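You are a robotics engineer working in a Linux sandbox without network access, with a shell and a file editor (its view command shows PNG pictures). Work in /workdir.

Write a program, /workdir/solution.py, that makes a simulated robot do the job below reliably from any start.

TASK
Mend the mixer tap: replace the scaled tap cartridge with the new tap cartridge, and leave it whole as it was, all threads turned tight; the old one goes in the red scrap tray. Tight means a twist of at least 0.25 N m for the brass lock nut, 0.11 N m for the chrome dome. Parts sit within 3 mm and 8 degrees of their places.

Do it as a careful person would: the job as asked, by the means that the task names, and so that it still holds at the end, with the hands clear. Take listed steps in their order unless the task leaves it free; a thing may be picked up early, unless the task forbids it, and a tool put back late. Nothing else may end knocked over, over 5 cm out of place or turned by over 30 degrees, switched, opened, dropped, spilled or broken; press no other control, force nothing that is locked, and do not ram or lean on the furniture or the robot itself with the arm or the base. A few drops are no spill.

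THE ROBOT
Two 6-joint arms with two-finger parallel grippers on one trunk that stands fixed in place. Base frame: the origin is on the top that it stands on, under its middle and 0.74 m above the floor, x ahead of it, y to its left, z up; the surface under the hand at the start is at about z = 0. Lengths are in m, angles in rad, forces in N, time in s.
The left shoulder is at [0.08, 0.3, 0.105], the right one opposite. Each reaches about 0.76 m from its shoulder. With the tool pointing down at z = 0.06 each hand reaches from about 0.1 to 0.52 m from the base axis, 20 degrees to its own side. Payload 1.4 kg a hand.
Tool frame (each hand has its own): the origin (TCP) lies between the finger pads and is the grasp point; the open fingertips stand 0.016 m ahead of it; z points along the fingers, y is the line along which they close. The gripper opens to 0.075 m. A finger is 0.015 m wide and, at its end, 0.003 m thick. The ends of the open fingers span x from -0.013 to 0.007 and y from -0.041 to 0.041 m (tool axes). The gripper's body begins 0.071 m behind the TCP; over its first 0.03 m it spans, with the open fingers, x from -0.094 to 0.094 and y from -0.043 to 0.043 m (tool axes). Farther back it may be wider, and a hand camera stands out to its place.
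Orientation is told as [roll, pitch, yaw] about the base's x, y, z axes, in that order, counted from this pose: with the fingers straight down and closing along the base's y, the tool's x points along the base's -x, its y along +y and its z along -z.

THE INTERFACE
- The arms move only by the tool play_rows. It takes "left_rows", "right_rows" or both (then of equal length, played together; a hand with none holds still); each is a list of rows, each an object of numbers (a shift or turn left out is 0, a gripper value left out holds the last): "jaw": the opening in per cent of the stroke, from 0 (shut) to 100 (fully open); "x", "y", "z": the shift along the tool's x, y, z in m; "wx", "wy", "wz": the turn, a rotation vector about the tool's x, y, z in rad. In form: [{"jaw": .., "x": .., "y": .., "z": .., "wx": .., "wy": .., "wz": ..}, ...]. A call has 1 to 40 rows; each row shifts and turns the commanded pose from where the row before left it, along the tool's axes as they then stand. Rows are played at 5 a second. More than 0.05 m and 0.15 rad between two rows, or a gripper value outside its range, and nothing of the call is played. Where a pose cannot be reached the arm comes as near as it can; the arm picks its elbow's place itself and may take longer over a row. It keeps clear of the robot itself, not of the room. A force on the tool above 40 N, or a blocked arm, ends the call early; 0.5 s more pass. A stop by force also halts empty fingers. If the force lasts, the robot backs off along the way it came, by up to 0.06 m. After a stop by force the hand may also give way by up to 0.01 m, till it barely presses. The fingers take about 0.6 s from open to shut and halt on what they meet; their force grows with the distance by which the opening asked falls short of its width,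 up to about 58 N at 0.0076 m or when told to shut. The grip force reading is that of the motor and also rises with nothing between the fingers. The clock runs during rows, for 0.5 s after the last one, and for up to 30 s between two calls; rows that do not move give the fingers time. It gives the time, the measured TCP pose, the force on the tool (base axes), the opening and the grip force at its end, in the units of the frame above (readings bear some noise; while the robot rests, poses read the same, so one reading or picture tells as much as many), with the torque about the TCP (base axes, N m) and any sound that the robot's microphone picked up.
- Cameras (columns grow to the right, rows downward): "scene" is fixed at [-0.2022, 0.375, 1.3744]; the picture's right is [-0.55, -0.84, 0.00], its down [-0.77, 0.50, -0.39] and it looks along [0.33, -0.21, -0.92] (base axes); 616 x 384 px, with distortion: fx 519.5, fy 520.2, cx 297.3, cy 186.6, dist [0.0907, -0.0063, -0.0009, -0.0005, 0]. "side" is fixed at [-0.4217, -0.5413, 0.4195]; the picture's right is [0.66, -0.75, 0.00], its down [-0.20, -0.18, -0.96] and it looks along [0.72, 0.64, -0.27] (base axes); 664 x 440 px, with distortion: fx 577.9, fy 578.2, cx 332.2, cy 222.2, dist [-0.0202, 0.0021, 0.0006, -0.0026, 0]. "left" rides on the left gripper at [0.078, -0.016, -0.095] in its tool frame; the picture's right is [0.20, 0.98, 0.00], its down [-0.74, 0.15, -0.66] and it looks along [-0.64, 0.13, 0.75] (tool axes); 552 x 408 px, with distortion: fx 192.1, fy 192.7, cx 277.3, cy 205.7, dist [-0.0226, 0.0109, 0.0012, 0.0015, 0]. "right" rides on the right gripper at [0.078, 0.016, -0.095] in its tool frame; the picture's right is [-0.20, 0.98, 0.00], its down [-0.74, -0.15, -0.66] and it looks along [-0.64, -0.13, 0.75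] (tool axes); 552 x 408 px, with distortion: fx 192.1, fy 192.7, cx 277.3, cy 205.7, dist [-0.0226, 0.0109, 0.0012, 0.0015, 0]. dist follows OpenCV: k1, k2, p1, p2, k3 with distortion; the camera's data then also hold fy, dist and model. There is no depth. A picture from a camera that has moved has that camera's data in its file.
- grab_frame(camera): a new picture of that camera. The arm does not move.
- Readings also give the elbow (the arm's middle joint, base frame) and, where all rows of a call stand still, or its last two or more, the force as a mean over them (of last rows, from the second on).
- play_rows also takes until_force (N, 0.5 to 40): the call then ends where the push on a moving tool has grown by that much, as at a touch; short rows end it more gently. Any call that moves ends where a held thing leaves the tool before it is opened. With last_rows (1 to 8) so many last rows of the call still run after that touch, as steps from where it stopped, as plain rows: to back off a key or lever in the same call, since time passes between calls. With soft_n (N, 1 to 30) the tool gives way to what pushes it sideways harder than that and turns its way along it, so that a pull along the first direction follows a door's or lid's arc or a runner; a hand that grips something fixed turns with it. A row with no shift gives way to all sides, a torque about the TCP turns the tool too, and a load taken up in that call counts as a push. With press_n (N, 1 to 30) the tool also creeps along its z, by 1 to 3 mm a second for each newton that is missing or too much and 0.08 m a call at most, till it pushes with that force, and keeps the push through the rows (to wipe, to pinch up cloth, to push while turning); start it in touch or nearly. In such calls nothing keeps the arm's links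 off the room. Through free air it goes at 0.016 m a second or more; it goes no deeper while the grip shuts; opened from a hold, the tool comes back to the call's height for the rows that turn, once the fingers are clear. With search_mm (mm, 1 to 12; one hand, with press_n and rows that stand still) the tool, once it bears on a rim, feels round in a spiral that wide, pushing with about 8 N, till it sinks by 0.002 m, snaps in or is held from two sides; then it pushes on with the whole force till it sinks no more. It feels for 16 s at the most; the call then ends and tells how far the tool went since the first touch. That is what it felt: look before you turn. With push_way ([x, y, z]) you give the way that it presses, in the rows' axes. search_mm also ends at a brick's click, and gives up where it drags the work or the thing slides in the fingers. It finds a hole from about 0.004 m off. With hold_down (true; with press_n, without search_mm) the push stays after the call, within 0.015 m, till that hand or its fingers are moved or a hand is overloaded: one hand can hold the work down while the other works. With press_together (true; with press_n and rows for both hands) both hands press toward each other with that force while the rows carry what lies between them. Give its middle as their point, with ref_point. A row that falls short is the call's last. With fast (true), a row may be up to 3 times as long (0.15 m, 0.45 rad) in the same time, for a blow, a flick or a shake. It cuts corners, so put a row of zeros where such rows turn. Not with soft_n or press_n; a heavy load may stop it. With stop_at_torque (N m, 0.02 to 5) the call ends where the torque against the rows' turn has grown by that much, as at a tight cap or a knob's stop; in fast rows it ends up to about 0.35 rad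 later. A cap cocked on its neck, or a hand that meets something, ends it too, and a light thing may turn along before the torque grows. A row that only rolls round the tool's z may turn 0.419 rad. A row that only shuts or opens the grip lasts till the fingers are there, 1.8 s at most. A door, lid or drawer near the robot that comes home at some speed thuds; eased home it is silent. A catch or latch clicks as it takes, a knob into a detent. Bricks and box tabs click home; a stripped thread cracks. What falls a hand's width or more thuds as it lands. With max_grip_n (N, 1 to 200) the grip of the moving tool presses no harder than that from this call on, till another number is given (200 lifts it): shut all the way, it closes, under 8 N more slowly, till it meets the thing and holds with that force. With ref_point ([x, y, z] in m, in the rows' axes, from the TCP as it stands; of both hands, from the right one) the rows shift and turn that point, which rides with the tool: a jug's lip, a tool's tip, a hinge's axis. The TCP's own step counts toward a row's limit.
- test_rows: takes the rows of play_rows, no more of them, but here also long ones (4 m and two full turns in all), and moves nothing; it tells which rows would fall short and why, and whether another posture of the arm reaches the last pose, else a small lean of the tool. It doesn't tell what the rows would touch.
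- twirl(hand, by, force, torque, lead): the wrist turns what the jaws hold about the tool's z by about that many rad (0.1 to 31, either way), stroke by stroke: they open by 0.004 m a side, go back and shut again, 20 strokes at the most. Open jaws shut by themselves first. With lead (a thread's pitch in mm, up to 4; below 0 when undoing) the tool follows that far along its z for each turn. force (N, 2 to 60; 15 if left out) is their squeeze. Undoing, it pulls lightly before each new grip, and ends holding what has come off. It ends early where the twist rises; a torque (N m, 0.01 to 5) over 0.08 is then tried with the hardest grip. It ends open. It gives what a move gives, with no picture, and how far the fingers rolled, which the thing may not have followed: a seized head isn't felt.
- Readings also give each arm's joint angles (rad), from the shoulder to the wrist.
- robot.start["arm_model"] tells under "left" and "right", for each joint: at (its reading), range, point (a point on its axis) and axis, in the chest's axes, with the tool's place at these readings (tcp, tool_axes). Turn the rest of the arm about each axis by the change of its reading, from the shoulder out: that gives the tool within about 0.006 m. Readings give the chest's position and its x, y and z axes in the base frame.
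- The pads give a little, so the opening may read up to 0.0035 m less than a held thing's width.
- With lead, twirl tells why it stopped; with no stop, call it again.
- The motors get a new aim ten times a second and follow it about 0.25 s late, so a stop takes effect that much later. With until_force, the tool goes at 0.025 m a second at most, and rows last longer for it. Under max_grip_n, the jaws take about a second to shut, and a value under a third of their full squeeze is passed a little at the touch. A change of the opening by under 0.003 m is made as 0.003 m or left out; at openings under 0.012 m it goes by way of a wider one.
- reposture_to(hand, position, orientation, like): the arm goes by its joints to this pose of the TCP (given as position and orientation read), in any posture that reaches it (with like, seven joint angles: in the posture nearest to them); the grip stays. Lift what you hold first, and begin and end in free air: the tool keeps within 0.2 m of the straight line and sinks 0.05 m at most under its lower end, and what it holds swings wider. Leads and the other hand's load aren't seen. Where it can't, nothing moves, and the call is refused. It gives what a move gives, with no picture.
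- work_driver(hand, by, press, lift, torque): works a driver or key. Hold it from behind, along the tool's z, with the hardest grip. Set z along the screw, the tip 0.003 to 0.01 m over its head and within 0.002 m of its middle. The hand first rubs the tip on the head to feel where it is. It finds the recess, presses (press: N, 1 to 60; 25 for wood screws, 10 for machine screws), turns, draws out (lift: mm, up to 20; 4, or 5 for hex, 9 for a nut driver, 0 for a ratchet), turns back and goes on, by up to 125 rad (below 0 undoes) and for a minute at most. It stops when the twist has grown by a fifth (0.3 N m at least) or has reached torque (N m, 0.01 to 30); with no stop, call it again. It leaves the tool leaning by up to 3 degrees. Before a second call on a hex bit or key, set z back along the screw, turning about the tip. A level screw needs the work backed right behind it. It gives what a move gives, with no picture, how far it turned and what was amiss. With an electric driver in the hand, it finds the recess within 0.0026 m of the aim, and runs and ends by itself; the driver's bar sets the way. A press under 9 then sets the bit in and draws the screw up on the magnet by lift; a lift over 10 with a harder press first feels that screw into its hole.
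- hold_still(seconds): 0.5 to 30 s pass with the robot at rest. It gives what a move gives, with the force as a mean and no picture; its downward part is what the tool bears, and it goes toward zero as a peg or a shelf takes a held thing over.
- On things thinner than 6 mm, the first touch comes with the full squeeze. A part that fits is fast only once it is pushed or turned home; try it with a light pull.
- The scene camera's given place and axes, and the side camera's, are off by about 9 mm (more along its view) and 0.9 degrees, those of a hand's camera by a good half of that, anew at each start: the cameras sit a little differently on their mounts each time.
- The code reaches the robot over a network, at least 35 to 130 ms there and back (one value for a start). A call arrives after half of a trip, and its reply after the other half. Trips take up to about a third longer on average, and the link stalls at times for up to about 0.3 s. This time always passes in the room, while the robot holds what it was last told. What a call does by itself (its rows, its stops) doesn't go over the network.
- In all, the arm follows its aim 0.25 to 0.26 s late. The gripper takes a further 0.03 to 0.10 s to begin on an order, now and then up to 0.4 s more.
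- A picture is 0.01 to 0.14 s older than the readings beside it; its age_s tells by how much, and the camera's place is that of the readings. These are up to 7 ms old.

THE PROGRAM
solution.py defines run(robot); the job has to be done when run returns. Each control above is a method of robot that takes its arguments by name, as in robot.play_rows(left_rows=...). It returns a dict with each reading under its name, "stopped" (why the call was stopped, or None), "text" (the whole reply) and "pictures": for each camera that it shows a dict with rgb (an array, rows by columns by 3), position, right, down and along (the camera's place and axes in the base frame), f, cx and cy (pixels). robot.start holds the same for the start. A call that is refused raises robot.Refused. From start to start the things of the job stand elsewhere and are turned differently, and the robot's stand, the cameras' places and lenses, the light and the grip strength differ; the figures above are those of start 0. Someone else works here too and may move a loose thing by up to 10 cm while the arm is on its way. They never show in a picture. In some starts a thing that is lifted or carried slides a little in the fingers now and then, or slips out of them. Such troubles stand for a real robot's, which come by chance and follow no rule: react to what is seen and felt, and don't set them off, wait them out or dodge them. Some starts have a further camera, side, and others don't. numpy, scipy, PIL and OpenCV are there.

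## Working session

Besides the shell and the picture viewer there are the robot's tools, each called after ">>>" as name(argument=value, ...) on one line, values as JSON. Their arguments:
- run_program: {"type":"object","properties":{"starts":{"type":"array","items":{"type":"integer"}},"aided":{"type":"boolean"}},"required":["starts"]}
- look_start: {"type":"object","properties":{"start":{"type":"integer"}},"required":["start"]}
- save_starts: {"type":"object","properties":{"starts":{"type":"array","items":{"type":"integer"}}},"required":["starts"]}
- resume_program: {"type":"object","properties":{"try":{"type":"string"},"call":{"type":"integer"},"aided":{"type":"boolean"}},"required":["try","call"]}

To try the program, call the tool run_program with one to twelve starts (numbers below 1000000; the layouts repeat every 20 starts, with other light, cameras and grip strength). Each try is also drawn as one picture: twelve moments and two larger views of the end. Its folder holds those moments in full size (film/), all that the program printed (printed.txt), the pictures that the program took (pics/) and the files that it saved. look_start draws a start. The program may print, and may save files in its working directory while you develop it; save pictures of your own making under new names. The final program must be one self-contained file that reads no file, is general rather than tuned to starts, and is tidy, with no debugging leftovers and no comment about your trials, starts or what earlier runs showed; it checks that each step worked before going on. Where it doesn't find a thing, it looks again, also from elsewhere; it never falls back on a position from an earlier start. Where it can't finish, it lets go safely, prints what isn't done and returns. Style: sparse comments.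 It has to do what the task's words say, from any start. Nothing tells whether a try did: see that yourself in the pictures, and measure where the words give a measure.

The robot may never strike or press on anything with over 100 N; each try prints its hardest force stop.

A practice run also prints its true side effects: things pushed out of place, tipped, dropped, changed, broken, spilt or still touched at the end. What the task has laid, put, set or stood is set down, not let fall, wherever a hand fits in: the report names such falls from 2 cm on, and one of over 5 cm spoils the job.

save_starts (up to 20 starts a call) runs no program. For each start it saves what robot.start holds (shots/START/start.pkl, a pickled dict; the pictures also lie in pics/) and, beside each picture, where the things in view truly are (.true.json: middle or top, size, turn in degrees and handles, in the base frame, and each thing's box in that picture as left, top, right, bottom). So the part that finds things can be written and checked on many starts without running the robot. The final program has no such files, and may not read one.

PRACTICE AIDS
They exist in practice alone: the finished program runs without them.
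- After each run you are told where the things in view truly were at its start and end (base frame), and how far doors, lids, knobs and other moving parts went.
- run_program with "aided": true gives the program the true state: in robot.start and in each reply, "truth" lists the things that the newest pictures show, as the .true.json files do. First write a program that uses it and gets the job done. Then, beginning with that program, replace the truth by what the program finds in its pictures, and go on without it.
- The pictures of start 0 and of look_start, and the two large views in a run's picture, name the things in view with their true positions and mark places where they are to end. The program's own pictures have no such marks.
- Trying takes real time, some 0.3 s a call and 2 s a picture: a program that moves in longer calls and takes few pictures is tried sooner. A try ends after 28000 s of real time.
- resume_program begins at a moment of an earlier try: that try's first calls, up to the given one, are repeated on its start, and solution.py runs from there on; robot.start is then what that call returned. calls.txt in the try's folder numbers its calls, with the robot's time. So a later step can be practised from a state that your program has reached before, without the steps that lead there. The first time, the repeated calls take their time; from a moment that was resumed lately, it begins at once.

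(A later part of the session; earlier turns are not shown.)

```bash
cd /workdir; cat dev/arm.py dev/room.py
```

```text
from kin import *
import re

STROKE = 0.075
JOINT_MARGIN = 0.025
FRICTION = np.radians([0.2, 0.45, 0.5, 0.4, 0.5, 0.27])
PLAY = np.radians([0.25, 0.3, 0.4, 0.4, 0.25, 0.25])


def upright(p, yaw):
    return pose(turn(Z * yaw) @ DOWN, p)


def yaw_of(T):
    return np.arctan2(-T[0, 1], T[1, 1])


def raised(T, dz):
    return pose(T[:3, :3], T[:3, 3] + Z * dz)


def apart(A, B):
    """The distance between two poses, with height counting less."""
    return np.linalg.norm((A - B)[:3, 3] * [1, 1, 0.4])


def path(start, goals, step, angle=0.135):
    poses = []
    for a, b in zip((start, *goals), goals):
        shift, w = (b - a)[:3, 3], turn_of(b[:3, :3] @ a[:3, :3].T)
        n = int(max(1, np.ceil(np.linalg.norm(shift) / step), np.ceil(np.linalg.norm(w) / angle)))
        poses += [pose(turn(w * t) @ a[:3, :3], a[:3, 3] + shift * t) for t in np.arange(1, n + 1) / n]
    return poses


def rows_through(start, poses):
    steps = [inv(a) @ b for a, b in zip((start, *poses), poses)]
    return [dict(zip(("x", "y", "z", "wx", "wy", "wz"), map(float, np.r_[T[:3, 3], turn_of(T[:3, :3])]))) for T in steps]


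def read_pose(reply, side):
    return pose(Rotation.from_euler("xyz", reply[side + "_orientation"]).as_matrix() @ DOWN, reply[side + "_position"])


class Arm:
    """One arm, addressed in the tap's frame. Every look at the board refines what its readings are off by:
    the state holds joint offsets, joint play, the tap's place in the base frame and a turn of the camera."""

    def __init__(self, robot, reply, side, chain, tap):
        self.robot, self.side, self.chain, self.snapped = robot, side, chain, False
        self.take(reply)
        self.command = self.read.copy()
        self.state = np.r_[np.zeros(12), tap[:2, 3], np.arctan2(tap[1, 0], tap[0, 0]), np.zeros(3)]
        self.cov = np.diag(np.r_[np.radians([0.5, 0.7, 1, 2, 2, 3]), PLAY, 0.015, 0.015, 0.04, [0.004] * 3] ** 2)
        self.looked_at = self.angles
        view = View(robot.start["pictures"][side])
        self.nominal = inv(read_pose(robot.start, side)) @ view.pose
        self.mount_fit, self.mount = fit_mount(view, self.nominal, self.width)
        self.aim, self.slack = self.tool(), np.zeros(6)
        self.lag = np.stack([np.zeros(6), FRICTION], 1)
        self.lag_cov = np.tile(np.diag([0.005, 0.002]) ** 2, (6, 1, 1))

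    def take(self, reply):
        self.reply, self.read = reply, read_pose(reply, self.side)
        self.angles = self.chain.angles(self.read)
        self.width = reply[self.side + "_grip_width"]
        self.force, self.moment = (np.array(reply[f"{self.side}_{name}"]) for name in ("force", "moment"))
        self.snapped |= "snap" in reply["text"]

    def base(self, state=None):
        x = self.state if state is None else state
        return inv(pose(turn(Z * x[14]), (x[12], x[13], 0)))

    def tool(self, state=None):
        x = self.state if state is None else state
        return self.base(x) @ self.chain.tool(self.angles + x[:6] + x[6:12])

    def camera(self, state=None):
        x = self.state if state is None else state
        return self.tool(x) @ pose(turn(x[15:18])) @ self.mount

    def angles_for(self, goal):
        return self.chain.angles(inv(self.base()) @ goal) - self.state[:6] - self.state[6:12]

    def tool_at(self, q):
        return self.base() @ self.chain.tool(q + self.state[:6] + self.state[6:12])

    def margins(self, T):
        return self.chain.margins(self.angles_for(T) + self.lag[:, 0])

    def foot(self):
        return put(self.base(), self.chain.foot)

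    def lean_axis(self, T):
        return unit((T[:3, 3] - self.foot())[[1, 0, 2]] * [1, -1, 0])

    def eased(self, T, most=0.7):
        """The pose, with the fingers leaning outward or inward as far as the arm's stretch needs, if that helps."""
        for lean in sorted(np.arange(-0.2, most, 0.02).round(2), key=abs):
            leaning = pose(turn(self.lean_axis(T) * lean) @ T[:3, :3], T[:3, 3])
            if self.margins(leaning)[1:4].min() > JOINT_MARGIN:
                return leaning
        return T

    def look(self, solids, load=(), span=0.0):
        """A hand picture that carries the camera's true pose, and a mask of what the hand hides."""
        view = View(self.robot.grab_frame(camera=self.side)["pictures"][self.side])
        if span:
            self.mount_fit, self.mount = ranked([(self.mount_fit, self.mount), fit_mount(view, self.nominal, self.width)])[0]
        view.hidden = shade(view, hand_solids(self.width), self.mount)
        hidden = np.maximum(view.hidden, shade(view, load, self.mount, 4))
        kept = np.ones(18)
        kept[6:12] = 0.8 * np.exp(-np.linalg.norm(self.angles - self.looked_at))
        centre, cov = self.state * kept, self.cov * np.outer(kept, kept)
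        cov[6:12, 6:12] += np.diag(PLAY ** 2 * (1 - kept[6:12] ** 2))
        first, reaches = centre, (6, 3, 2)
        if span:
            coarse = inv(board_shift(view, self.camera(centre), hidden, solids, span))

            def misfit(x):
                T = coarse @ self.camera(x) @ pose(p=Z * 0.2)
                return np.r_[(T[:3, 3] - Z * 0.2) / 0.002, turn_of(T[:3, :3]) / 0.04]
            first, reaches = solve(misfit, centre, np.linalg.cholesky(cov), centre, soft=30)[0], (9, 5, 3, 2)
        state, posterior, agree, expected = fit_board(view, self.camera, first, centre, cov, hidden, solids, reaches)
        view.board = agree if agree >= max(30, 0.55 * expected) else 0
        self.state, self.cov = (state, posterior) if view.board else (centre, cov)
        self.looked_at, view.pose = self.angles, self.camera()
        return view

    def allowed(self, poses):
        """How many of the poses (40 at most) the robot agrees to pass through, one after the other."""
        commands = [self.chain.tool(self.angles_for(T) + self.lag[:, 0]) for T in poses]
        text = self.robot.test_rows(**{self.side + "_rows": rows_through(self.command, commands)})["text"]
        short = re.search(r"\(row (\d+)", text)
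        return int(short[1]) - 1 if short else len(poses)

    def play(self, rows, **options):
        """Plays the rows; False where they ended early or fell short."""
        for i in range(0, len(rows), 40):
            self.take(self.robot.play_rows(**{self.side + "_rows": rows[i:i + 40]}, **options))
            if self.reply["stopped"] or "out of reach" in self.reply["text"]:
                self.regain()
                return False
        return True

    def regain(self):
        """After a call that ended early the commanded pose is unknown: name one outright."""
        T = self.chain.tool(self.angles + self.lag[:, 0])
        angles = Rotation.from_matrix(T[:3, :3] @ DOWN).as_euler("xyz")
        try:
            self.take(self.robot.reposture_to(hand=self.side, position=T[:3, 3].tolist(), orientation=angles.tolist(),
                                              like=list(self.reply[self.side + "_joint angles"])))
        except self.robot.Refused:
            T = self.read
        self.command, self.aim, self.slack = T, self.tool(), np.zeros(6)

    def move(self, *goals, step=0.015, touching=False):
        """Straight moves through the goals. Each joint is led by what its friction and sag take from it."""
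        start = self.aim if touching else self.tool()
        joints = np.array([self.angles_for(T) for T in (start, *path(start, goals, step))])
        if np.isnan(joints).any():
            return False
        commands = []
        for last, q in zip(joints, joints[1:]):
            self.slack = np.clip(self.slack + (q - last) / 0.0015, -1, 1)
            q = q + self.lag[:, 0] + self.lag[:, 1] * self.slack
            commands.append(self.chain.tool(np.clip(q, self.chain.low + 0.005, self.chain.high - 0.005)))
        rows = rows_through(self.command, path(self.command, commands, 0.045, 0.148))
        self.command, self.aim, before = commands[-1], goals[-1], self.angles
        done = self.play(rows)
        if done and not touching:
            self.learn(np.linalg.norm(self.angles - before))
        return done

    def learn(self, travel):
        h = np.stack([np.ones(6), self.slack], 1)
        P = self.lag_cov + np.diag([0.0012 ** 2 + (0.004 * travel) ** 2, 0.0003 ** 2])
        Ph = np.einsum("jab,jb->ja", P, h)
        gain = Ph / (np.sum(h * Ph, 1) + 0.0015 ** 2)[:, None]
        surprise = self.chain.angles(self.command) - self.angles - np.sum(h * self.lag, 1)
        self.lag = np.clip(self.lag + gain * np.clip(surprise, -0.02, 0.02)[:, None], [-0.04, 0.001], [0.04, 0.02])
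        self.lag_cov = P - gain[:, :, None] * Ph[:, None]

    def settle(self, goal, within=0.0005, tries=5):
        for _ in range(tries):
            off = inv(goal) @ self.tool()
            if apart(goal, self.tool()) < within and np.linalg.norm(turn_of(off[:3, :3])) < 20 * within or not self.move(goal):
                break

    def open(self, width=STROKE):
        if abs(min(width, STROKE) - self.width) > 0.003:
            self.play([{"jaw": float(min(100, 100 * width / STROKE))}], max_grip_n=200)

    def grip(self, force):
        self.play([{"jaw": 0}, {}], max_grip_n=force)
from parts import *
from itertools import islice, takewhile

POST = [drum(0.049, 0, 0.055), drum(0.03, 0, 0.1),
        np.vstack([ring(0.028, 0.07, 16) - X * 0.003, ring(0.028, 0.57, 16) - X * 0.179])]


def ball(centre, radius):
    return centre + radius * unit(block(*[(-1, 0, 1)] * 3))


def arm_solids(chain, tool):
    """An arm with its hand and its foot plate, in the base frame."""
    joints = np.vstack([chain.foot * [1, 1, 0], chain.joints(chain.angles(tool)), put(tool, [-0.045, 0, -0.1])])
    return ([np.vstack([ball(a, 0.045), ball(b, 0.045)]) for a, b in zip(joints, joints[1:])] + [foot_plate(chain)]
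            + [put(tool, P) for P in hand_solids(STROKE) + [block((0, 0.096), (-0.025, 0.025), (-0.13, -0.08))]])


def foot_plate(chain):
    return block((-0.045, 0.045), (-0.105, 0.105), (0, 0.012)) + chain.foot * [1, 1, 0] * [0.75, 1, 1]


@lru_cache(None)
def hand_skin(millimetres, side):
    camera = block((0.065, 0.097), (0.002, 0.03), (-0.115, -0.08)) * [1, 1 if side == "right" else -1, 1]
    return skin(hand_solids(millimetres / 1000)[:2] + [
        block((-0.096, 0.007), (-0.065, 0.065), (-0.1, -0.061)), camera, block((0, 0.07), (-0.01, 0.01), (-0.135, -0.11)),
        drum(0.035, -0.2, -0.1) - X * 0.045])


class Thing:
    """Something in the room, with its pose in the tap's frame (None while that is unknown or it is in the hand)."""

    def __init__(self, name, solids, place=None):
        self.name, self.solids, self.pose = name, solids, place
        self.bodies = [Solid(P) for P in solids]
        self.low, self.high = np.vstack(solids).min(0) - 0.07, np.vstack(solids).max(0) + 0.07

    def gap(self, P):
        P = put(inv(self.pose), P)
        P = P[np.all((P > self.low) & (P < self.high), 1)]
        return min(body.gap(P).min(initial=1) for body in self.bodies)

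    def placed(self):
        return [] if self.pose is None else [put(self.pose, P) for P in self.solids]


class Planner:
    """Finds poses and ways that keep the hand, its load and the arm clear of the things and of the robot."""

    def __init__(self, arm, idle_solids, things):
        self.arm, self.things, self.dice = arm, things, np.random.default_rng(0)
        self.robot = [Thing("post", POST, np.eye(4)), Thing("idle arm", idle_solids, np.eye(4))]
        self.foot = Thing("foot", [drum(0.061, 0, 0.14) + arm.chain.foot * [1, 1, 0], foot_plate(arm.chain)], np.eye(4))

    def clearance(self, T, width=STROKE, load=np.zeros((0, 3)), close=()):
        """The least gap to anything. The fingers' ends and the load are allowed close to the things in close."""
        arm, q = self.arm, self.arm.angles_for(T)
        if arm.margins(T).min() < JOINT_MARGIN:
            return -1.0
        hand = hand_skin(5 * round(min(width, STROKE) * 200), arm.side)
        rear, hand = put(T, hand[hand[:, 2] < -0.04]), np.vstack([hand, load])
        joints = arm.chain.joints(q)
        links = np.vstack([np.linspace(a, b, 9) for a, b in zip(joints, joints[1:])])
        read = put(arm.chain.tool(q), hand)
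        gaps = [0.03, self.foot.gap(read)] + [min(thing.gap(read), thing.gap(links) - 0.045) for thing in self.robot]
        hand, links = put(T, hand), put(arm.base(), links)
        return min(gaps + [min(thing.gap(rear) - 0.002 if thing in close else thing.gap(hand), thing.gap(links) - 0.045)
                           for thing in self.things if thing.pose is not None])

    def column(self, T, low=0.0, high=0.0, **how):
        """The least clearance on a vertical line through T, from low to high above it."""
        gaps = [self.clearance(T, **how)]
        for dz in {low, high / 2, high} - {0}:
            if min(gaps) > 0:
                gaps.append(self.clearance(self.arm.eased(raised(T, dz), 0.2), **how))
        return min(gaps)

    def roomy(self, options, pose_of=lambda T: T, least=0.003, **how):
        """The options that have room, those with most room and least way to them first."""
        merits = []
        for option in options:
            T = pose_of(option)
            if (gap := self.column(T, **how)) > least:
                way = np.abs(self.arm.angles_for(T) - self.arm.angles).sum()
                merits.append((min(gap, 0.015) + 0.03 * min(self.arm.margins(T).min(), 0.25) - 0.001 * way, option))
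        return [option for _, option in ranked(merits)]

    def in_sight(self, T, p, but=()):
        """Whether nothing stands between the point and the camera of a hand at T."""
        ends = np.array([p, put(T, self.arm.mount[:3, 3])])
        things = [(thing, thing.pose) for thing in self.things if thing.pose is not None and thing not in but]
        for thing, place in things + [(thing, self.arm.base()) for thing in self.robot + [self.foot]]:
            near, eye = put(inv(place), ends)
            if any(body.hides(near[None], eye)[0] for body in thing.bodies):
                return False
        return True

    def between(self, a, b):
        count = int(np.abs((b - a) / (0.05, 0.05, 0.05, 0.1, 0.1, 0.12)).max())
        return np.linspace(a, b, count + 2)[1:]

    def detour(self, a, b, free):
        """Joint angles that lead from a to b, found by growing a tree from each end; None if they don't meet."""
        def grow(tree, q):
            trail = min(tree, key=lambda trail: np.abs((trail[-1] - q) * (3, 3, 3, 2, 2, 1)).sum())
            for step in self.between(trail[-1], q):
                if not free(self.arm.tool_at(step)):
                    return trail, False
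                trail = trail + [step]
                tree.append(trail)
            return trail, True

        trees = [[[a]], [[b]]]
        for n in range(250):
            q = a + (b - a) * self.dice.uniform(0, 1, 6) + self.dice.normal(0, (0.35, 0.25, 0.3, 0.25, 0.2, 0.7))
            trail = grow(trees[n % 2], q)[0]
            other, met = grow(trees[1 - n % 2], trail[-1])
            if met:
                stops, way = (trail + other[::-1])[::1 - 2 * (n % 2)], [a]
                while stops:
                    last = next((i for i in range(len(stops) - 1, 0, -3)
                                 if all(free(self.arm.tool_at(q)) for q in self.between(way[-1], stops[i]))), 0)
                    way, stops = way + list(self.between(way[-1], stops[last])), stops[last + 1:]
                return way[1:]

    def ways(self, goal, height, **how):
        """Free ways to the goal: up, across and down, then detours."""
        arm, start = self.arm, self.arm.eased(self.arm.tool())
        ends = [(T[:3, 3], max(self.clearance(T, **how), -0.01) - 0.003) for T in (start, goal)]

        def free(T):
            return self.clearance(T, **how) > min(spare, *(gap + 0.25 * np.linalg.norm(T[:3, 3] - p) for p, gap in ends))

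        def climb(T):
            return [T, *takewhile(free, map(arm.eased, path(T, [raised(T, max(0, height + extra - T[2, 3]))], 0.02)))]

        for spare, extra, direct in ([(0.012, 0.02 * n, True) for n in range(6)] + [(0.012, 0.02, False), (0.012, 0.06, False)]
                                     + [(0.005, 0.03 * n, True) for n in range(4)] + [(0.005, 0.02, False), (0.005, 0.06, False)]):
            up, down = climb(start), climb(goal)[::-1]
            a, b = arm.angles_for(up[-1]), arm.angles_for(down[0])
            across = self.between(a, b) if direct else self.detour(a, b, free)
            if across is not None and all(free(arm.tool_at(q)) for q in across[1:]):
                yield up[1:] + [arm.tool_at(q) for q in across] + down[1:]

    def route(self, goal, height, onward=(), **how):
        """A free way that the robot agrees to, and to the poses onward from its end; None if there is none."""
        for way in islice(self.ways(goal, height, **how), 8):
            samples = way[::-1][::1 + len(way) // 36][::-1]
            allowed = self.arm.allowed([*samples, *onward])
            if allowed == len(samples) + len(onward):
                return way
            if allowed >= len(samples) - 1:
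                return None
```

```bash
cd /workdir; cat dev/parts.py dev/scene.py dev/dbg.py; cat dev/ov dev/lg dev/res dev/sol_dev.py dev/build.py
```

```text
from scene import *
from scipy.spatial import ConvexHull
from functools import lru_cache


class Solid:
    """A convex body, given by its corners."""

    def __init__(self, corners):
        self.corners = corners
        self.planes = np.unique(np.round(ConvexHull(corners).equations, 6), axis=0)

    def gap(self, P):
        return np.max(P @ self.planes[:, :3].T + self.planes[:, 3], -1)

    def hides(self, P, eye):
        """For each point, whether the straight line to the eye cuts through the body."""
        depth = -(P @ self.planes[:, :3].T + self.planes[:, 3] + 0.0003)
        slope = (eye - P) @ self.planes[:, :3].T + 1e-12
        return np.where(slope < 0, depth / slope, 0).max(1, initial=0) < np.where(slope > 0, depth / slope, 1).min(1, initial=1)


def skin(solids, spacing=0.012):
    """Points spread over the surfaces of convex bodies."""
    points = [np.vstack(solids)]
    for corners in solids:
        for a, b, c in corners[ConvexHull(corners).simplices]:
            n = int(2 * np.max(np.linalg.norm([a - b, b - c, c - a], axis=1)) / spacing) + 1
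            w = np.array([(i, j, n - i - j) for i in range(n + 1) for j in range(n + 1 - i)]) / n
            points.append((w @ [a, b, c])[np.argsort(w.min(1) > 0, kind="stable")])
    points = np.vstack(points)
    return points[np.unique(np.round(points / spacing), axis=0, return_index=True)[1]]


class Shape:
    """A turned part with its foot at z = 0: walls (r, z, r, z), the circles that show as edges (r, z, or r, z, x, y)
    and square bars. rests holds the ways it can lie on a level, each as a turn and the headings worth telling apart."""

    def __init__(self, walls, circles, rests, bars=()):
        self.walls, self.circles, self.bars = walls, circles, bars
        self.solids = [np.vstack([ring(r0, z0, 16), ring(r1, z1, 16)]) for r0, z0, r1, z1 in walls] + [block(*b) for b in bars]
        self.bodies, self.skin = [Solid(P) for P in self.solids], np.vstack(self.solids + [skin(self.solids, 0.01)])
        self.radius, self.height, self.middle = walls[0][0], self.skin[:, 2].max(), Z * walls[0][3] / 2
        self.headings = rests[0][1]
        self.rests = [turn(Z * yaw) @ R for R, yaws in rests for yaw in yaws]

    def laid(self, R, p):
        """The pose, turned by R, in which its middle is over p and its lowest point is level with p."""
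        return pose(R, p - np.r_[(R @ self.middle)[:2], np.min(self.skin @ R[2])])

    def nudged(self, T, shift, w):
        """The pose, shifted and turned about the part's middle."""
        middle = put(T, self.middle)
        return pose(turn(w), middle + shift) @ pose(p=-middle) @ T

    def outline(self, eye):
        """The edges that show from a point in the part's frame."""
        outline, blank = Outline(), np.zeros(3)
        for r, z, *centre in self.circles:
            out = ring(1, 0, max(10, int(r * 1700)))
            outline.add(out * r + [*(centre or (0, 0)), z], np.cross(Z, out), out, blank)
        for r0, z0, r1, z1 in self.walls:
            if r0 == r1 and np.hypot(*eye[:2]) > 1.5 * r0:
                for s in (-1, 1):
                    out = turn(Z * (np.arctan2(eye[1], eye[0]) + s * np.arccos(r0 / np.hypot(*eye[:2]))))[:, 0]
                    outline.line(out * r0 + Z * z0, out * r0 + Z * z1, out, blank, int((z1 - z0) / 0.004))
        for bar in self.bars:
            corners = block(*bar)
            for i, j in ((i, i | bit) for i in range(8) for bit in (1, 2, 4) if not i & bit):
                a, b = corners[i], corners[j]
                count = int(np.clip(np.linalg.norm(b - a) / 0.0025, 3, 14))
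                outline.line(a, b, unit(a + b - 2 * corners.mean(0)), blank, count)
        return outline.only(~np.any([body.hides(outline.P, eye) for body in self.bodies], 0))


ALL_ROUND = np.arange(24) * np.pi / 12
UPRIGHT, SIDEWAYS, INVERTED = (turn(X * a) for a in (0, np.pi / 2, np.pi))
RING_RESTS = [(UPRIGHT, [0]), (INVERTED, [0]), (SIDEWAYS, ALL_ROUND)]
LEVER = Shape([(0.021, 0, 0.021, 0.0235), (0.021, 0.0235, 0.018, 0.027)],
              [(0.0212, 0), (0.0212, 0.0235), (0.018, 0.0273), (0.0026, 0.0273, 0.01, -0.004), (0.0026, 0.0273, 0.01, 0.004)],
              [(R, ALL_ROUND) for R in (UPRIGHT, INVERTED, turn(Y * 0.155) @ SIDEWAYS, turn(Y * 0.155) @ SIDEWAYS.T)],
              [((0.018, 0.0775), (-0.0088, 0.0088), (0.018, 0.025))])
DOME = Shape([(0.027, 0, 0.027, 0.030), (0.027, 0.030, 0.023, 0.034)],
             [(0.0272, 0), (0.0245, 0), (0.0273, 0.030), (0.0233, 0.034), (0.0128, 0.034)], RING_RESTS)
NUT = Shape([(0.0236, 0, 0.0236, 0.0236)], [(0.0236, 0), (0.0195, 0), (0.0236, 0.0234), (0.0124, 0.0236)], RING_RESTS)
CARTRIDGE = Shape([(0.0175, 0, 0.0175, 0.0358), (0.0122, 0.0358, 0.0122, 0.0457)],
                  [(0.0175, 0.0002), (0.0175, 0.0358), (0.0122, 0.0358), (0.0122, 0.0457)],
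                  [(UPRIGHT, ALL_ROUND[:6:2]), (SIDEWAYS, ALL_ROUND)], [((-0.004, 0.004), (-0.004, 0.004), (0.0457, 0.064))])


@lru_cache(8)
def grain(view, blur):
    """The edges' direction (as a doubled angle) and sureness at each pixel; zero where the picture is hidden."""
    image = np.sqrt(view.smooth + 4)
    gx, gy = (cv2.Sobel(image, cv2.CV_32F, *d) / 8 for d in ((1, 0), (0, 1)))
    field = np.stack([np.sum(gx * gx - gy * gy, 2), np.sum(2 * gx * gy, 2)], -1)
    field *= ((1 - view.hidden) * (1 - view.blank) / (np.sum(gx * gx + gy * gy, 2) + 0.2 ** 2))[..., None]
    return cv2.GaussianBlur(field, (0, 0), blur) if blur else field


def agreement(shape, view, field, T, shifts):
    """How well the picture's edges follow the shape at T, moved by each of the shifts."""
    camera = inv(T) @ view.pose
    outline = shape.outline(camera[:3, 3])
    n = outline.seen(view, camera)[1]
    uv = view.pixels(put(T, outline.P) + shifts[:, None])
    doubled = np.stack([n[:, 0] ** 2 - n[:, 1] ** 2, 2 * n[:, 0] * n[:, 1]], 1)
    return np.mean(np.sum(view.sample(uv, field) * doubled, 2) * view.inside(uv), 1)


def fit_part(shape, view, pose_of, x, centre, spread, reaches=(3, 2, 1.5)):
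    """Fits a state x, with the part at pose_of(x), to the picture's edges."""
    for reach in reaches:
        camera = inv(pose_of(x)) @ view.pose
        outline = shape.outline(camera[:3, 3])
        uv, n = outline.seen(view, camera)
        offset, ok = view.edges(uv, n, outline.tint, reach, 4)
        ok &= view.sample(uv, view.hidden) < 0.5
        P, target, n = outline.P[ok], (uv + n * offset[:, None])[ok], n[ok]

        def residual(x):
            return np.sum((view.pixels(put(pose_of(x), P)) - target) * n, 1) / 0.6
        x = solve(residual, x, np.array(spread), centre, soft=reach * 0.6, rounds=3)[0]
    return x


def search(shape, view, guesses, span, heights=(0.0,), keep=4):
    """The best matches to the picture, as (score, pose), among the guessed poses, each shifted sideways by up to span."""
    pixel = max(np.linalg.norm(guesses[0][:3, 3] - view.pose[:3, 3]) - 0.02, 0.08) / view.f[0]

    def shifted(T, blur, reach, step):
        shifts = block(grid(reach, step), grid(reach, step), heights)
        score = agreement(shape, view, grain(view, blur), T, shifts)
        return score.max(), pose(p=shifts[score.argmax()]) @ T

    def refined(T):
        turns = grid(0.13, 0.043) if shape.bars or abs(T[2, 2]) < 0.9 else [0]
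        return ranked(shifted(shape.nudged(T, 0, Z * yaw), 0, min(3 * pixel, span), pixel) for yaw in turns)[0]
    if span > 3 * pixel:
        guesses = [T for _, T in ranked(shifted(T, 1.5, span, 3 * pixel) for T in guesses)[:keep]]
    return ranked(map(refined, guesses))


def consensus(shape, views, guesses):
    """The pose near one of the guesses that suits all the pictures best, with its score. A picture without the board
    in it may be off by some millimetres."""
    slack = block(grid(0.006, 0.0012), grid(0.006, 0.0012), [0])

    def score(T, blur):
        return np.mean([agreement(shape, view, grain(view, blur), T, slack / (6 if view.board > 60 else 1)).max() for view in views])

    def climbed(T):
        for size, blur in ((0.003, 1.5), (0.003, 1.5), (0.002, 0), (0.002, 0), (0.001, 0)):
            best = score(T, blur)
            for x in np.vstack([np.eye(6), -np.eye(6)]) * size * [1, 1, 1, 40, 40, 25]:
                moved = shape.nudged(T, x[:3], x[3:])
                if (new := score(moved, blur)) > best + 0.15 * np.hypot(*x[3:5]):
                    best, T = new, moved
        return best, T
    return ranked(climbed(T) for _, T in ranked((score(T, 1.5), T) for T in guesses)[:4])[0]
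from arm import *

CELL = 0.004
FLOOR = np.stack(np.meshgrid(np.arange(-0.45, 0.75, CELL), np.arange(-0.7, 0.7, CELL), [0.0], indexing="ij"), -1)[:, :, 0]
TRAY = block((-0.06, 0.06), (-0.05, 0.05), (0, 0.028))
LEAFLET = np.vstack([block((-0.097, 0.097), (-0.21, 0.21), [0]), block([-0.057], (-0.21, 0.21), [0.265])])


def cell_of(P):
    i = np.round((np.asarray(P)[..., :2] - FLOOR[0, 0, :2]) / CELL).astype(int)
    return tuple(np.moveaxis(np.clip(i, 0, np.array(FLOOR.shape[:2]) - 1), -1, 0))


def level(x, y, yaw=0.0, z=0.0):
    return pose(turn(Z * yaw), (x, y, z))


def heading(T):
    return np.arctan2(T[1, 0], T[0, 0])


def hues(rgb):
    """Warmth, greenness and brightness; the first two stay the same in shadow."""
    r, g, b = np.moveaxis(np.log(rgb + 8), -1, 0)
    return np.stack([r - b, g - (r + b) / 2, (r + g + b) / 3], -1)


def commonest(values):
    near = np.abs(values[:, 0] - np.quantile(values[:, 0], 0.25)) < 0.1
    return np.median(values[near], 0)


def is_table(hue):
    return (np.abs(hue[..., 0]) < 0.12) & (np.abs(hue[..., 1]) < 0.07)


def best_match(layers, weights, yaws, half):
    """The level pose at which the templates weights(x, y) agree best with the layers, and the score."""
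    t = np.arange(-half, half + 1e-6, CELL)
    u, v = np.meshgrid(t, t, indexing="ij")
    best = (-np.inf, None)
    for yaw in yaws:
        kernels = weights(u * np.cos(yaw) + v * np.sin(yaw), v * np.cos(yaw) - u * np.sin(yaw))
        score = sum(cv2.filter2D(np.float32(layer), -1, np.float32(k / k.sum()), borderType=cv2.BORDER_CONSTANT)
                    for layer, k in zip(layers, kernels)) / len(layers)
        if score.max() > best[0]:
            best = (score.max(), level(*FLOOR.reshape(-1, 3)[score.argmax(), :2], yaw))
    return best


def blobs(mask):
    count, labels = cv2.connectedComponents(np.uint8(mask))
    return sorted((labels == i for i in range(1, count)), key=np.count_nonzero, reverse=True)


def coarse_pixels(view):
    return np.stack(np.meshgrid(*(np.arange(0, n, 3) for n in view.size)), -1)


def best_cover(view, gain, corners, places, yaws):
    """The level pose at which a convex body covers most gain on the coarse pixels, with that gain and its area."""
    def covered(x):
        hull = cv2.convexHull(np.int32(np.clip(view.pixels(put(level(*x), corners)), -2000, 2000) * 16 / 3))
        return gain[cv2.fillConvexPoly(np.zeros(gain.shape, np.uint8), hull, 1, shift=4) > 0]

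    def best(tries):
        return max(tries, key=lambda x: covered(x).sum())
    tries = [best(places * [1, 1, 0] + Z * yaw) for yaw in yaws]
    for size in np.repeat([0.03, 0.015, 0.007, 0.003], 3):
        tries = [best(x + block(*[(0, -size, size)] * 3) * [1, 1, 5]) for x in tries]
    x = best(tries)
    return covered(x).sum(), covered(x).size, level(*x)


def find_tray(view, hidden, on_table):
    """The red tray's pose, or None where less than about half of it shows."""
    hue, P = hues(view.smooth[::3, ::3]), view.on_level(coarse_pixels(view), 0.015)
    red = (hue[..., 1] < -0.12) & (hue[..., 0] > 0.15) & on_table(P)
    for blob in blobs(red)[:1]:
        gain = np.where(red, 1, hidden[::3, ::3] - 1)
        cover, area, T = best_cover(view, gain, TRAY, np.median(P[blob], 0)[None], np.arange(6) * np.pi / 6)
        if cover > 0.35 * area and view.inside(view.pixels(T[:3, 3]), 15):
            return T


class Survey:
    """A fixed camera's picture laid flat on the table, in the base frame."""

    def __init__(self, view, robot_solids):
        self.view, uv = view, view.pixels(FLOOR + Z * 0.005)
        self.hidden = shade(view, robot_solids, view.pose, 1)
        self.seen = view.inside(uv) & (view.sample(uv, self.hidden) < 0.5)
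        middle = self.seen & (np.abs(FLOOR[..., 0] - 0.15) < 0.15) & (np.abs(FLOOR[..., 1]) < 0.3)
        self.image = hues(view.smooth)
        self.image -= commonest(view.sample(uv[middle], self.image))
        self.hue = view.sample(uv, self.image)
        table = cv2.morphologyEx(np.uint8(is_table(self.hue) & view.inside(uv)), cv2.MORPH_OPEN, np.ones((4, 4)))
        self.table = np.any([b for b in blobs(table) if b.sum() > 150] or [table], 0)
        self.top = cv2.fillConvexPoly(np.zeros_like(table), cv2.convexHull(cv2.findNonZero(np.uint8(self.table))), 1) > 0

    def tap(self):
        def weights(x, y):
            outer, inner = np.maximum(np.abs(x) - 0.07, np.abs(y) - 0.08), np.maximum(np.abs(x), np.abs(y)) - 0.055
            return (outer < -0.002) & (inner > 0.002), np.abs(outer - 0.008) < 0.005, np.abs(inner + 0.008) < 0.005
        wood = np.clip((self.hue[..., 0] - 0.5) / 0.25, 0, 1) * (self.hue[..., 1] > -0.05) * self.top
        score, T = best_match((wood, 1 - wood, 1 - wood), weights, np.radians(np.arange(0, 180, 5)), 0.124)
        if score < 0.8:
            return None
        spout = block(np.arange(0.055, 0.1, 0.004), (-0.006, 0, 0.006), [0.045])

        def metal(T):
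            hue = self.view.sample(self.view.pixels(put(T, spout)), self.image)
            return np.mean((hue[:, 0] > 0.15) & (hue[:, 0] < 0.65) & (hue[:, 2] > -0.6))
        T = max(T, T @ level(0, 0, np.pi), key=metal)
        x = np.array([*T[:2, 3], heading(T)])
        x = fit_board(self.view, lambda x: inv(level(*x)) @ self.view.pose, x, x, np.diag([0.004, 0.004, 0.06]) ** 2,
                      self.hidden, tap_solids(), (3, 2))[0]
        return level(*x)

    def cartridge(self):
        blue = np.clip(-self.hue[..., 0] - 0.04, 0, 0.3)
        white = np.clip(self.hue[..., 0] - 0.1, 0, 0.2) * (self.hue[..., 2] > -0.1)
        core, wide = (lambda a: cv2.blur(a, (11, 11))), (lambda a: cv2.blur(a, (21, 21)))
        around = (wide(np.float32(self.table)) * 441 - core(np.float32(self.table)) * 121) / 320
        score = np.sqrt(np.maximum(core(blue) * core(white), 0)) * np.clip(around - 0.3, 0, 0.4) * self.top
        if score.max() > 0.002:
            p = FLOOR.reshape(-1, 3)[score.argmax()] + Z * 0.005
            return level(*self.view.on_level(self.view.pixels(p), 0.03)[:2])

    def leaflet(self):
        """The standing leaflet's pose: the one whose outline covers most paper and least table."""
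        view, hue = self.view, self.image[::3, ::3]
        paper = cv2.morphologyEx(np.uint8((np.abs(hue[..., 0] - 0.4) < 0.15) & (hue[..., 2] > 0)), cv2.MORPH_CLOSE, np.ones((5, 5)))
        over_table = self.top[cell_of(view.on_level(coarse_pixels(view), 0))]
        gain = np.select([self.hidden[::3, ::3] > 0, is_table(hue), over_table], [0, -2, paper * 1.0], 0.4 * paper - 0.2)
        places = FLOOR[::10, ::10][(self.top & ~self.table)[::10, ::10]]
        cover, _, T = best_cover(view, gain, LEAFLET, places, np.arange(16) * np.pi / 8)
        return T if cover > 200 else None
"""dev-only logging hooks"""
import pickle,os,numpy as np,cv2,time,sys,functools,traceback
S={'n':0,'calls':0,'truth':{},'pic':None,'all':{},'depth':0,'clock':0}
def log(*a):
    with open('log.txt','a') as f: print(*[np.round(x,4).tolist() if isinstance(x,(np.ndarray,float,np.floating)) else x for x in a],file=f)
def desc(T): return 'None' if T is None else f"p{(T[:3,3]*1000).round(1).tolist()} tilt{np.degrees(np.arcsin(np.clip(T[:2,2],-1,1))).round(1).tolist()}{'^' if T[2,2]>.5 else '>' if T[2,2]>-.5 else ''} yaw{np.degrees(np.arctan2(-T[0,1],T[1,1])):.1f}"
def note(r):
    S['truth']={t['name']:t for t in r.get('truth',[]) if 'centre' in t}
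    if 'B' not in S and 'chrome dome' in S['truth']:
        d=S['truth']['chrome dome'];B=np.eye(4);a=np.radians(d['yaw']-90);B[:2,:2]=[[np.cos(a),-np.sin(a)],[np.sin(a),np.cos(a)]];B[:2,3]=d['centre'][:2];S['B']=B
    for k,t in S['truth'].items():
        o=S['all'].get(k);S['all'][k]=t
        if o and o['foot_top_z'][0]<0.01 and t['foot_top_z'][0]<0.01 and np.linalg.norm(np.subtract(o['centre'],t['centre'])[:2])>0.006: log(S['calls'],'!!MOVED',k,o['centre'],t['centre'],o['yaw'],t['yaw'],t['tilt'])
class Spy:
    def __init__(s,robot): s._r=robot;s.start=robot.start;s.Refused=robot.Refused
    def __getattr__(s,name):
        if name.startswith('_'): raise AttributeError(name)
        def f(**k):
            S['calls']+=1
            try: r=getattr(s._r,name)(**k)
            except s.Refused as e: log(S['calls'],'!!REFUSED',name,str(e)[:200]);raise
            S['clock']=r.get('clock',S['clock'])
            if name=='grab_frame': S['pic']=r['pictures'][k['camera']];note(r)
            if name=='test_rows' and 'short' in r['text']: log(S['calls'],'!test',r['text'][:200])
            return r
        return f
    def __getstate__(s): return {}
    def __setstate__(s,d): pass
def true_pose(name):
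    t=[t for k,t in S['truth'].items() if name.split()[0 if 'cartridge' in name else -1] in k]
    if not t or 'B' not in S: return 'unseen'
    t=t[0];B=S['B'];p=(np.array(t['centre'])-B[:3,3])@B[:3,:3];yaw=np.radians(t['yaw']-90)-np.arctan2(B[1,0],B[0,0]);c=0 if t['tilt']>30 else 0.0285 if 'lever' in name else 0.0015 if 'cartridge' in name else 0
    return f"true[{(p[0]-c*np.cos(yaw))*1000:.1f} {(p[1]-c*np.sin(yaw))*1000:.1f} {t['foot_top_z'][0]*1000:.0f}] tilt{t['tilt']} yaw{(np.degrees(yaw)+180)%360-180:.0f}"
def who():
    f=sys._getframe(2);n=[]
    while f and len(n)<2:
        if f.f_code.co_name not in ('move','w','play','look','<genexpr>','<listcomp>','trv','<lambda>'): n.append(f.f_code.co_name)
        f=f.f_back
    return '/'.join(n[::-1])
def hook(m):
    Arm,Job=m.Arm,m.Job;play,look=Arm.play,Arm.look
    def p(s,rows,**o):
        ok=play(s,rows,**o);r=s.reply
        log(S['calls'],who(),f"t{r['clock']}",desc(s.tool()),'off',((s.aim-s.tool())[:3,3]*1000).round(1),'F',s.force,'Mz',s.moment[2],'w',s.width,'g',r[s.side+'_grasp_force']);return ok
    take=Arm.take
    def t(s,r):
        take(s,r);extra=[l[:160] for l in r['text'].split('\n') if not l.startswith(('left_','right_','chest','clock')) and 'joints allow' not in l]
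        if extra and S['calls']: log(S['calls'],'!!TEXT',*extra)
    def l(s,*a,**k):
        old=s.tool();v=look(s,*a,**k);n=f"{S['calls']:04d}";j=S.get('job')
        pickle.dump(dict(pic=S['pic'],C=v.pose,M=s.mount,T=s.tool(),w=s.width,truth=S['truth'],B=S.get('B'),read=s.read,who=who(),board=v.board,held=j and j.held and (j.held.name,j.held.hold),poses=j and {t.name:t.pose for t in j.plan.things},base=s.base()),open(f'my_{n}.pkl','wb'))
        log(S['calls'],who(),'LOOK',v.board,desc(s.tool()),'shift',((s.tool()-old)[:3,3]*1000).round(1));return v
    Arm.play,Arm.look,Arm.take=p,l,t
    def wrap(name,after=None,enter=False):
        if not hasattr(Job,name): return
        f=getattr(Job,name)
        def w(s,*a,**k):
            S['job']=s;nm=[getattr(x,'name',None) for x in a if hasattr(x,'name')]
            if enter:
                log(S['calls'],f"== {name}",*nm,f"t{S['clock']} cpu{time.process_time():.0f}");pickle.dump((dict(S,pic=None,job=None),s),open(f"job_{S['calls']:04d}_{name}.pk",'wb'))
            r=f(s,*a,**k)
            if after: log(S['calls'],'->',name,*nm,*after(s,a,r))
            return r
        setattr(Job,name,w)
    Job.score=0.
    Job.note=lambda s,e:log(S['calls'],'!!SETBACK',e)
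    for n in ('attempt','pull_out','park','unscrew','scrap','press_in','screw_on','fetch','offer','give_up'): wrap(n,enter=True)
    wrap('hunt',lambda s,a,r:(desc(a[0].pose),true_pose(a[0].name)),True)
    wrap('study',lambda s,a,r:(round(float(r[0]),2),desc(r[1]),true_pose(a[0].name)))
    wrap('suspects',lambda s,a,r:[(round(float(x),2),(p*1000).round().tolist()) for x,p in r[:4]])
    wrap('sight',lambda s,a,r:(r,round(float(s.score),2),desc(a[0].pose),true_pose(a[0].name)))
    wrap('check_hold',lambda s,a,r:(s.held.name,r,round(float(s.score),2),'hold',desc(s.held.hold),'at',desc(s.arm.tool()@s.held.hold),true_pose(s.held.name)))
    wrap('find_rib',lambda s,a,r:(r,np.array(getattr(s,'shares',[]),float),desc(a[0].pose),true_pose(a[0].name)))
    wrap('sink',lambda s,a,r:(s.held.name,r))
    wrap('seated',lambda s,a,r:(r,np.array(s.score,float),true_pose(a[0].name)))
    wrap('sight_tray',lambda s,a,r:(desc(r),true_pose('tray')))
    wrap('sweep',lambda s,a,r:(np.degrees(r).round(),))
    wrap('approach',lambda s,a,r:(r[0].width,np.degrees(r[0][4:]).round(),r[1]))
    wrap('pick',lambda s,a,r:(r,))
    tr=Job.travel
    def trv(s,*a,**k):
        t0=time.process_time();r=tr(s,*a,**k)
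        if not r or time.process_time()-t0>3: log(S['calls'],'!travel',r,desc(a[0]),round(time.process_time()-t0,1))
        return r
    Job.travel=trv
def guarded(f,*a):
    try: f(*a)
    except Exception: log('!!CRASH',traceback.format_exc());raise
    finally: log(S['calls'],'== END',f"t{S['clock']} cpu{time.process_time():.0f}")
def run(m,robot):
    hook(m);note(robot.start);guarded(m.run,Spy(robot));ending(robot)
def restore(m,robot,f):
    hook(m);s,j=pickle.load(open(f,'rb'));S.update(s);j.robot=j.arm.robot=Spy(robot);S['job']=j;return j

def rest(j,stop=99):
    import job
    for i in range(j.done,min(stop,len(job.STEPS))): j.done=i;j.attempt(job.STEPS[i][1])
def ending(robot):
    robot.hold_still(seconds=1.5);note(robot.grab_frame(camera='scene'))
    for n in ('lever','dome','lock nut','scaled cartridge','new cartridge'): log('== FINAL',n,true_pose(n))
#!/bin/bash
# overview of troubles in a batch
for d in /workdir/runs/$1_*; do r=$(basename $d); echo "--- $r $(grep '== END' $d/log.txt)"; /workdir/dev/lg $r 'SETBACK|CRASH|MOVED|REFUSED|thud|stopped in|-> hunt|pick .* False|give_up|crack' ${2:-130} | head -${3:-14}; done
#!/bin/bash
# usage: lg run_start [grep-pattern] [width]
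f=/workdir/runs/$1/log.txt
sed 's/ cartridge//g; s/; the commanded pose.*//; s/ (right hand)//; s/ (left hand)//; s/, / /g; s/\.0\b//g' $f | grep -E -e "${2:-.}" | cut -c1-${3:-200}
#!/bin/bash
# usage: res run_start call 'python code using j'
f=$(ls /workdir/runs/$1/job_$(printf %04d $2)_*.pk | head -1)
cat > /workdir/solution.py <<X
import sys; sys.path.insert(0,'/workdir/dev')
import job,dbg
from job import *
from dbg import log
def run(robot):
    j=dbg.restore(job,robot,'$f')
    def go():
        ${3:-dbg.rest(j)}
    dbg.guarded(go)
X
echo $f
import sys; sys.path.insert(0,'/workdir/dev')
import job,dbg
def run(robot): dbg.run(job,robot)
import re,sys
mods=['vis','kin','arm','scene','parts','room','bench','hands','job']
head='"""Replaces the cartridge of a mixer tap with one arm, guided by the scene camera and the hand\'s camera."""\n'
imports=set();body=[]
for m in mods:
    lines=open(f'/workdir/dev/{m}.py').read().split('\n');keep=[]
    for l in lines:
        if re.match(r'(from|import) \w',l):
            if l.split()[1] not in mods: imports.add(l)
        elif '#DEV' not in l: keep.append(l)
    body.append('\n'.join(keep).strip('\n'))
std=[l for l in imports if l.split()[1] in ('re','functools','itertools','time','typing','contextlib')]
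order=lambda ls:sorted(ls,key=lambda l:(l.startswith('from'),l))
text=head+'\n'.join(order(std))+'\n\n'+'\n'.join(order(imports-set(std)))+'\n\n'+'\n\n\n'.join(body)+'\n'
open(sys.argv[1] if len(sys.argv)>1 else '/workdir/solution.py','w').write(text);print(len(text.split('\n')),'lines')
```

```bash
cd /workdir; for d in runs/0[23]*; do [ -f $d/log.txt ] && grep -A1 -H 'left the tool' $d/log.txt | grep -v 'left the tool' | grep -v '^--' | sed 's/runs.//; s/.log.txt-/ /' | cut -c1-110 | while read l; do echo "$l"; done; [ -f $d/log.txt ] && grep -H 'SETBACK.*slipped' $d/log.txt | sed 's/.*SETBACK/      /' ; done | head -150
```

```text
021_start4 roll lag 0.0
030_start3 146 park/travel t247.7 p[3.2, 3.4, 150.0] tilt[0.4, -0.5] yaw-135.3 off [0.0, 0.0, 0.0] F [1.2, 2.2
030_start8 128 park/travel t219.6 p[0.7, -0.3, 147.6] tilt[-0.1, -0.4] yaw148.4 off [0.0, 0.0, 0.0] F [-0.5, -
031_start14 593 offer/travel t749.5 p[129.3, -44.5, 117.4] tilt[-0.9, -0.3] yaw-43.9 off [0.0, 0.0, 0.0] F [-1
034_start14 237 offer/travel t378.0 p[72.3, -171.7, 145.2] tilt[1.7, -0.8] yaw-11.0 off [0.0, 0.0, 0.0] F [1.3
       the lock nut slipped out of the fingers
036_start100 250 park/travel t338.7 p[-35.3, -276.0, 145.0] tilt[-33.5, 6.0] yaw166.4 off [0.0, 0.0, 0.0] F [1
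       the new cartridge slipped out of the fingers
036_start121 512 offer/travel t673.9 p[68.9, 111.5, 131.4] tilt[-0.4, 0.1] yaw45.3 off [0.0, 0.0, 0.0] F [0.2,
       the lever slipped out of the fingers
036_start152 138 over_tray/travel t257.0 p[-17.4, 102.2, 168.2] tilt[-1.2, 3.0] yaw56.6 off [0.0, 0.0, 0.0] F
       the scaled cartridge slipped out of the fingers
036_start84 227 offer/travel t331.2 p[115.3, -57.0, 121.0] tilt[-0.8, -0.5] yaw-13.1 off [0.0, 0.0, 0.0] F [0.
       the lock nut slipped out of the fingers
036_start96 24 park/travel t40.3 p[-4.2, -0.9, 203.1] tilt[-6.2, 6.4] yaw19.6 off [0.0, 0.0, 0.0] F [0.2, -0.9
036_start96 349 park/travel t505.1 p[-99.3, 223.4, 168.0] tilt[-5.0, 12.6] yaw111.2 off [0.0, 0.0, 0.0] F [-0.
       the lever slipped out of the fingers
       the new cartridge slipped out of the fingers
036_start99 179 offer/travel t282.2 p[-91.0, 158.0, 154.9] tilt[-0.1, -0.1] yaw36.3 off [0.0, 0.0, 0.0] F [-0.
036_start99 254 park/travel t384.9 p[2.8, -233.5, 131.2] tilt[1.1, -2.0] yaw-126.0 off [0.0, 0.0, 0.0] F [-1.0
       the new cartridge slipped out of the fingers
       the new cartridge slipped out of the fingers
```

```bash
cd /workdir; dev/ov 036 120 10; cat dev/ed.py; cat dev/tc.py
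```

```text
--- 036_start100 544 == END t708.6 cpu42
171 !!MOVED new tap [0.077 -0.149 0.032] [0.158 -0.204 0.032] -18 -16 0
203 -> hunt new p[-34.5 317.6 2] tilt[0 0]^ yaw-1.4 true[-33.3 316 0] tilt0 yaw85
249 !!TEXT heard: thud stopped in row 4: the held thing left the tool
250 !!SETBACK the new slipped out of the fingers
263 -> hunt new p[-88.4 -265.4 -1] tilt[0 0]^ yaw61.4 true[-87 -264.5 0] tilt0 yaw148
--- 036_start121 637 == END t912.5 cpu106
511 !!TEXT stopped in row 7: the held thing left the tool
512 !!SETBACK the lever slipped out of the fingers
525 -> hunt lever p[97.3 173.2 24] tilt[2.3 -0] yaw111.2 true[117.8 120.4 0] tilt180 yaw113
558 !!MOVED tap lever [0.24 0.039 0.014] [0.234 0.036 0.015] -172 -171 178
561 !!MOVED tap lever [0.234 0.036 0.015] [0.198 0.053 0.046] -171 40 101
569 !!MOVED tap lever [0.198 0.053 0.046] [0.24 0.069 0.017] 40 -152 90
578 -> hunt lever p[105.1 292.3 16.7] tilt[67.6 -22.4]> yaw-22.4 true[118.4 154.7 -11] tilt90 yaw133
583 -> pick lever False
596 -> hunt lever p[87.4 148.1 18.7] tilt[-42.5 47.5]> yaw132.5 true[118.4 154.7 -11] tilt90 yaw133
616 !!MOVED tap lever [0.241 0.069 0.033] [0.211 0.057 0.035] -148 146 37
--- 036_start129 622 == END t753.6 cpu28
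172 !!MOVED new tap [0.148 -0.023 0.032] [0.095 -0.021 0.032] 97 102 0
184 -> hunt new p[67.3 125.3 -1] tilt[0 0]^ yaw-1.4 true[66.5 124.9 0] tilt0 yaw-179
318 !!SETBACK the new doesn't go on
--- 036_start136 781 == END t954.7 cpu30
--- 036_start138 465 == END t625.3 cpu15
--- 036_start147 563 == END t751.4 cpu17
--- 036_start152 532 == END t718.3 cpu35
137 !!TEXT heard: thud stopped in row 9: the held thing left the tool
138 !!SETBACK the scaled slipped out of the fingers
151 -> hunt scaled p[-50.1 105.5 18.8] tilt[-52.4 37.3]> yaw-0 true[-76.1 126.8 -1] tilt90 yaw-38
263 -> hunt lock nut p[209.2 -89 21.4] tilt[73.9 -2.2]> yaw83 unseen
267 -> pick lock nut False
279 -> hunt lock nut p[123.5 49.9 0] tilt[0 0]^ yaw-0 true[122.5 49 0] tilt0 yaw-74
--- 036_start156 729 == END t913.4 cpu26
--- 036_start84 574 == END t767.7 cpu41
226 !!TEXT stopped in row 6: the held thing left the tool
227 !!SETBACK the lock nut slipped out of the fingers
240 -> hunt lock nut p[126.8 -106.2 27.6] tilt[0 -0] yaw-174.3 true[128.2 -104.3 0] tilt180 yaw-97
275 -> hunt lock nut p[135.8 -71.7 23.6] tilt[-31 59]> yaw-149 true[129 -60.3 -1] tilt90 yaw120
279 -> pick lock nut False
291 -> hunt lock nut p[134.7 -71.6 23.6] tilt[-30 60]> yaw-150 true[129 -60.3 -1] tilt90 yaw120
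299 -> pick lock nut False
311 -> hunt lock nut p[134.8 -71.5 23.6] tilt[-30 60]> yaw-150 true[129 -60.3 -1] tilt90 yaw120
348 -> hunt lock nut p[119 -65.8 0] tilt[0 0]^ yaw7.2 true[117.9 -65.1 0] tilt0 yaw111
--- 036_start89 466 == END t627.2 cpu20
208 !!MOVED brass lock nut [0.347 0.052 0.012] [0.363 -0.044 0.012] -73 -73 0
217 -> hunt lock nut p[-193.9 199.5 0] tilt[0 0]^ yaw-1.4 true[-193.7 198.6 0] tilt0 yaw6
--- 036_start96 489 == END t673.1 cpu76
23 !!TEXT stopped in row 4: the held thing left the tool
24 !!SETBACK the lever slipped out of the fingers
59 -> hunt lever p[-25.7 -37 27.4] tilt[2.5 -71.5]> yaw-153.1 true[80.2 84 -19] tilt19 yaw115
288 !!MOVED tap lever [0.151 -0.053 0.02] [0.147 -0.047 0.012] 172 174 17
348 !!TEXT stopped in row 8: the held thing left the tool
349 !!SETBACK the new slipped out of the fingers
362 -> hunt new p[-93.7 250.3 1] tilt[0 0]^ yaw73.1 true[-96 249 0] tilt0 yaw161
471 -> hunt lock nut p[107.6 94.3 5.6] tilt[13.3 -11.8]^ yaw-3.6 true[115.5 89.3 -8] tilt49 yaw-34
475 -> pick lock nut False
487 -> hunt lock nut p[109.6 181.3 31.5] tilt[30.1 -56]> yaw-138.6 true[115.5 89.3 -8] tilt49 yaw-34
--- 036_start99 728 == END t890.6 cpu48
178 !!TEXT stopped in row 4: the held thing left the tool
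179 !!SETBACK the new slipped out of the fingers
192 -> hunt new p[-88.7 165.4 1] tilt[0 0]^ yaw42.6 true[-88.9 165 0] tilt0 yaw-48
218 -> pick new False
231 -> hunt new p[-88.6 165.4 1] tilt[0 0]^ yaw44.6 true[-87.9 164.8 0] tilt0 yaw-48
253 !!TEXT heard: thud stopped in row 4: the held thing left the tool
254 !!SETBACK the new slipped out of the fingers
267 -> hunt new p[52.4 -249.5 0] tilt[0 0]^ yaw0.8 true[52.1 -248 0] tilt0 yaw178
405 !!SETBACK the new doesn't go on
500 !!MOVED brass lock nut [0.292 -0.102 0.012] [0.271 -0.1 0.02] 143 143 4
def sub(f,a,b,c=1):
    f='/workdir/dev/'+f+'.py';s=open(f).read();assert a in s,(f,a);open(f,'w').write(s.replace(a,b,c))
def cut(f,a,b,new):
    f='/workdir/dev/'+f+'.py';s=open(f).read();i=s.index(a);j=s.index(b,i) if b else len(s);open(f,'w').write(s[:i]+new+s[j:])
"""offline study: tc.py RUN name x y n1 n2 n3 [; ...]"""
from th import *
def overlay(v,shape,T,k=5,h=36):
    c=v.pixels(put(T,shape.skin)).mean(0).round().astype(int);im=cv2.getRectSubPix(np.uint8(v.rgb),(2*h+1,2*h+1),tuple(map(float,c)))
    im=cv2.resize(im,None,fx=k,fy=k,interpolation=cv2.INTER_CUBIC);cam=inv(T)@v.pose;o=shape.outline(cam[:3,3]);uv,n=o.seen(v,cam)
    a=np.sum(v.sample(uv,grain(v,0))*np.stack([n[:,0]**2-n[:,1]**2,2*n[:,0]*n[:,1]],1),1)
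    for u,x in zip(uv,a): cv2.circle(im,tuple(np.int32((u-c+h+.5)*k)),1,(0,255,0) if x>.5 else (255,0,0),-1)
    return im
if __name__=='__main__':
  rows=[]
  for spec in ' '.join(sys.argv[1:]).split(','):
    run,name,x,y,*ns=spec.split();d='/workdir/runs/'+run;j=load(d);part=getattr(j,name);views=[];found=[];t=time.time()
    for n in ns:
        s=pickle.load(open(f'{d}/my_{int(n):04d}.pkl','rb'));views.append(j.blank_known(setup(j,s),part))
        found+=[T for _,T in search(part.shape,views[-1],j.rests(part,np.array([float(x),float(y),0])/1000),0.022,keep=12)]
    sc,T=consensus(part.shape,views,found);print(spec,round(sc,2),dbg.desc(T),truth(s,part.name),[bool(j.tinted_like(part,v,T)) for v in views],round(time.time()-t))
    rows.append(np.hstack([overlay(v,part.shape,search(part.shape,v,[T],.003)[0][1]) for v in views]))
  cv2.imwrite('/tmp/o.png',np.vstack(rows)[...,::-1])
```

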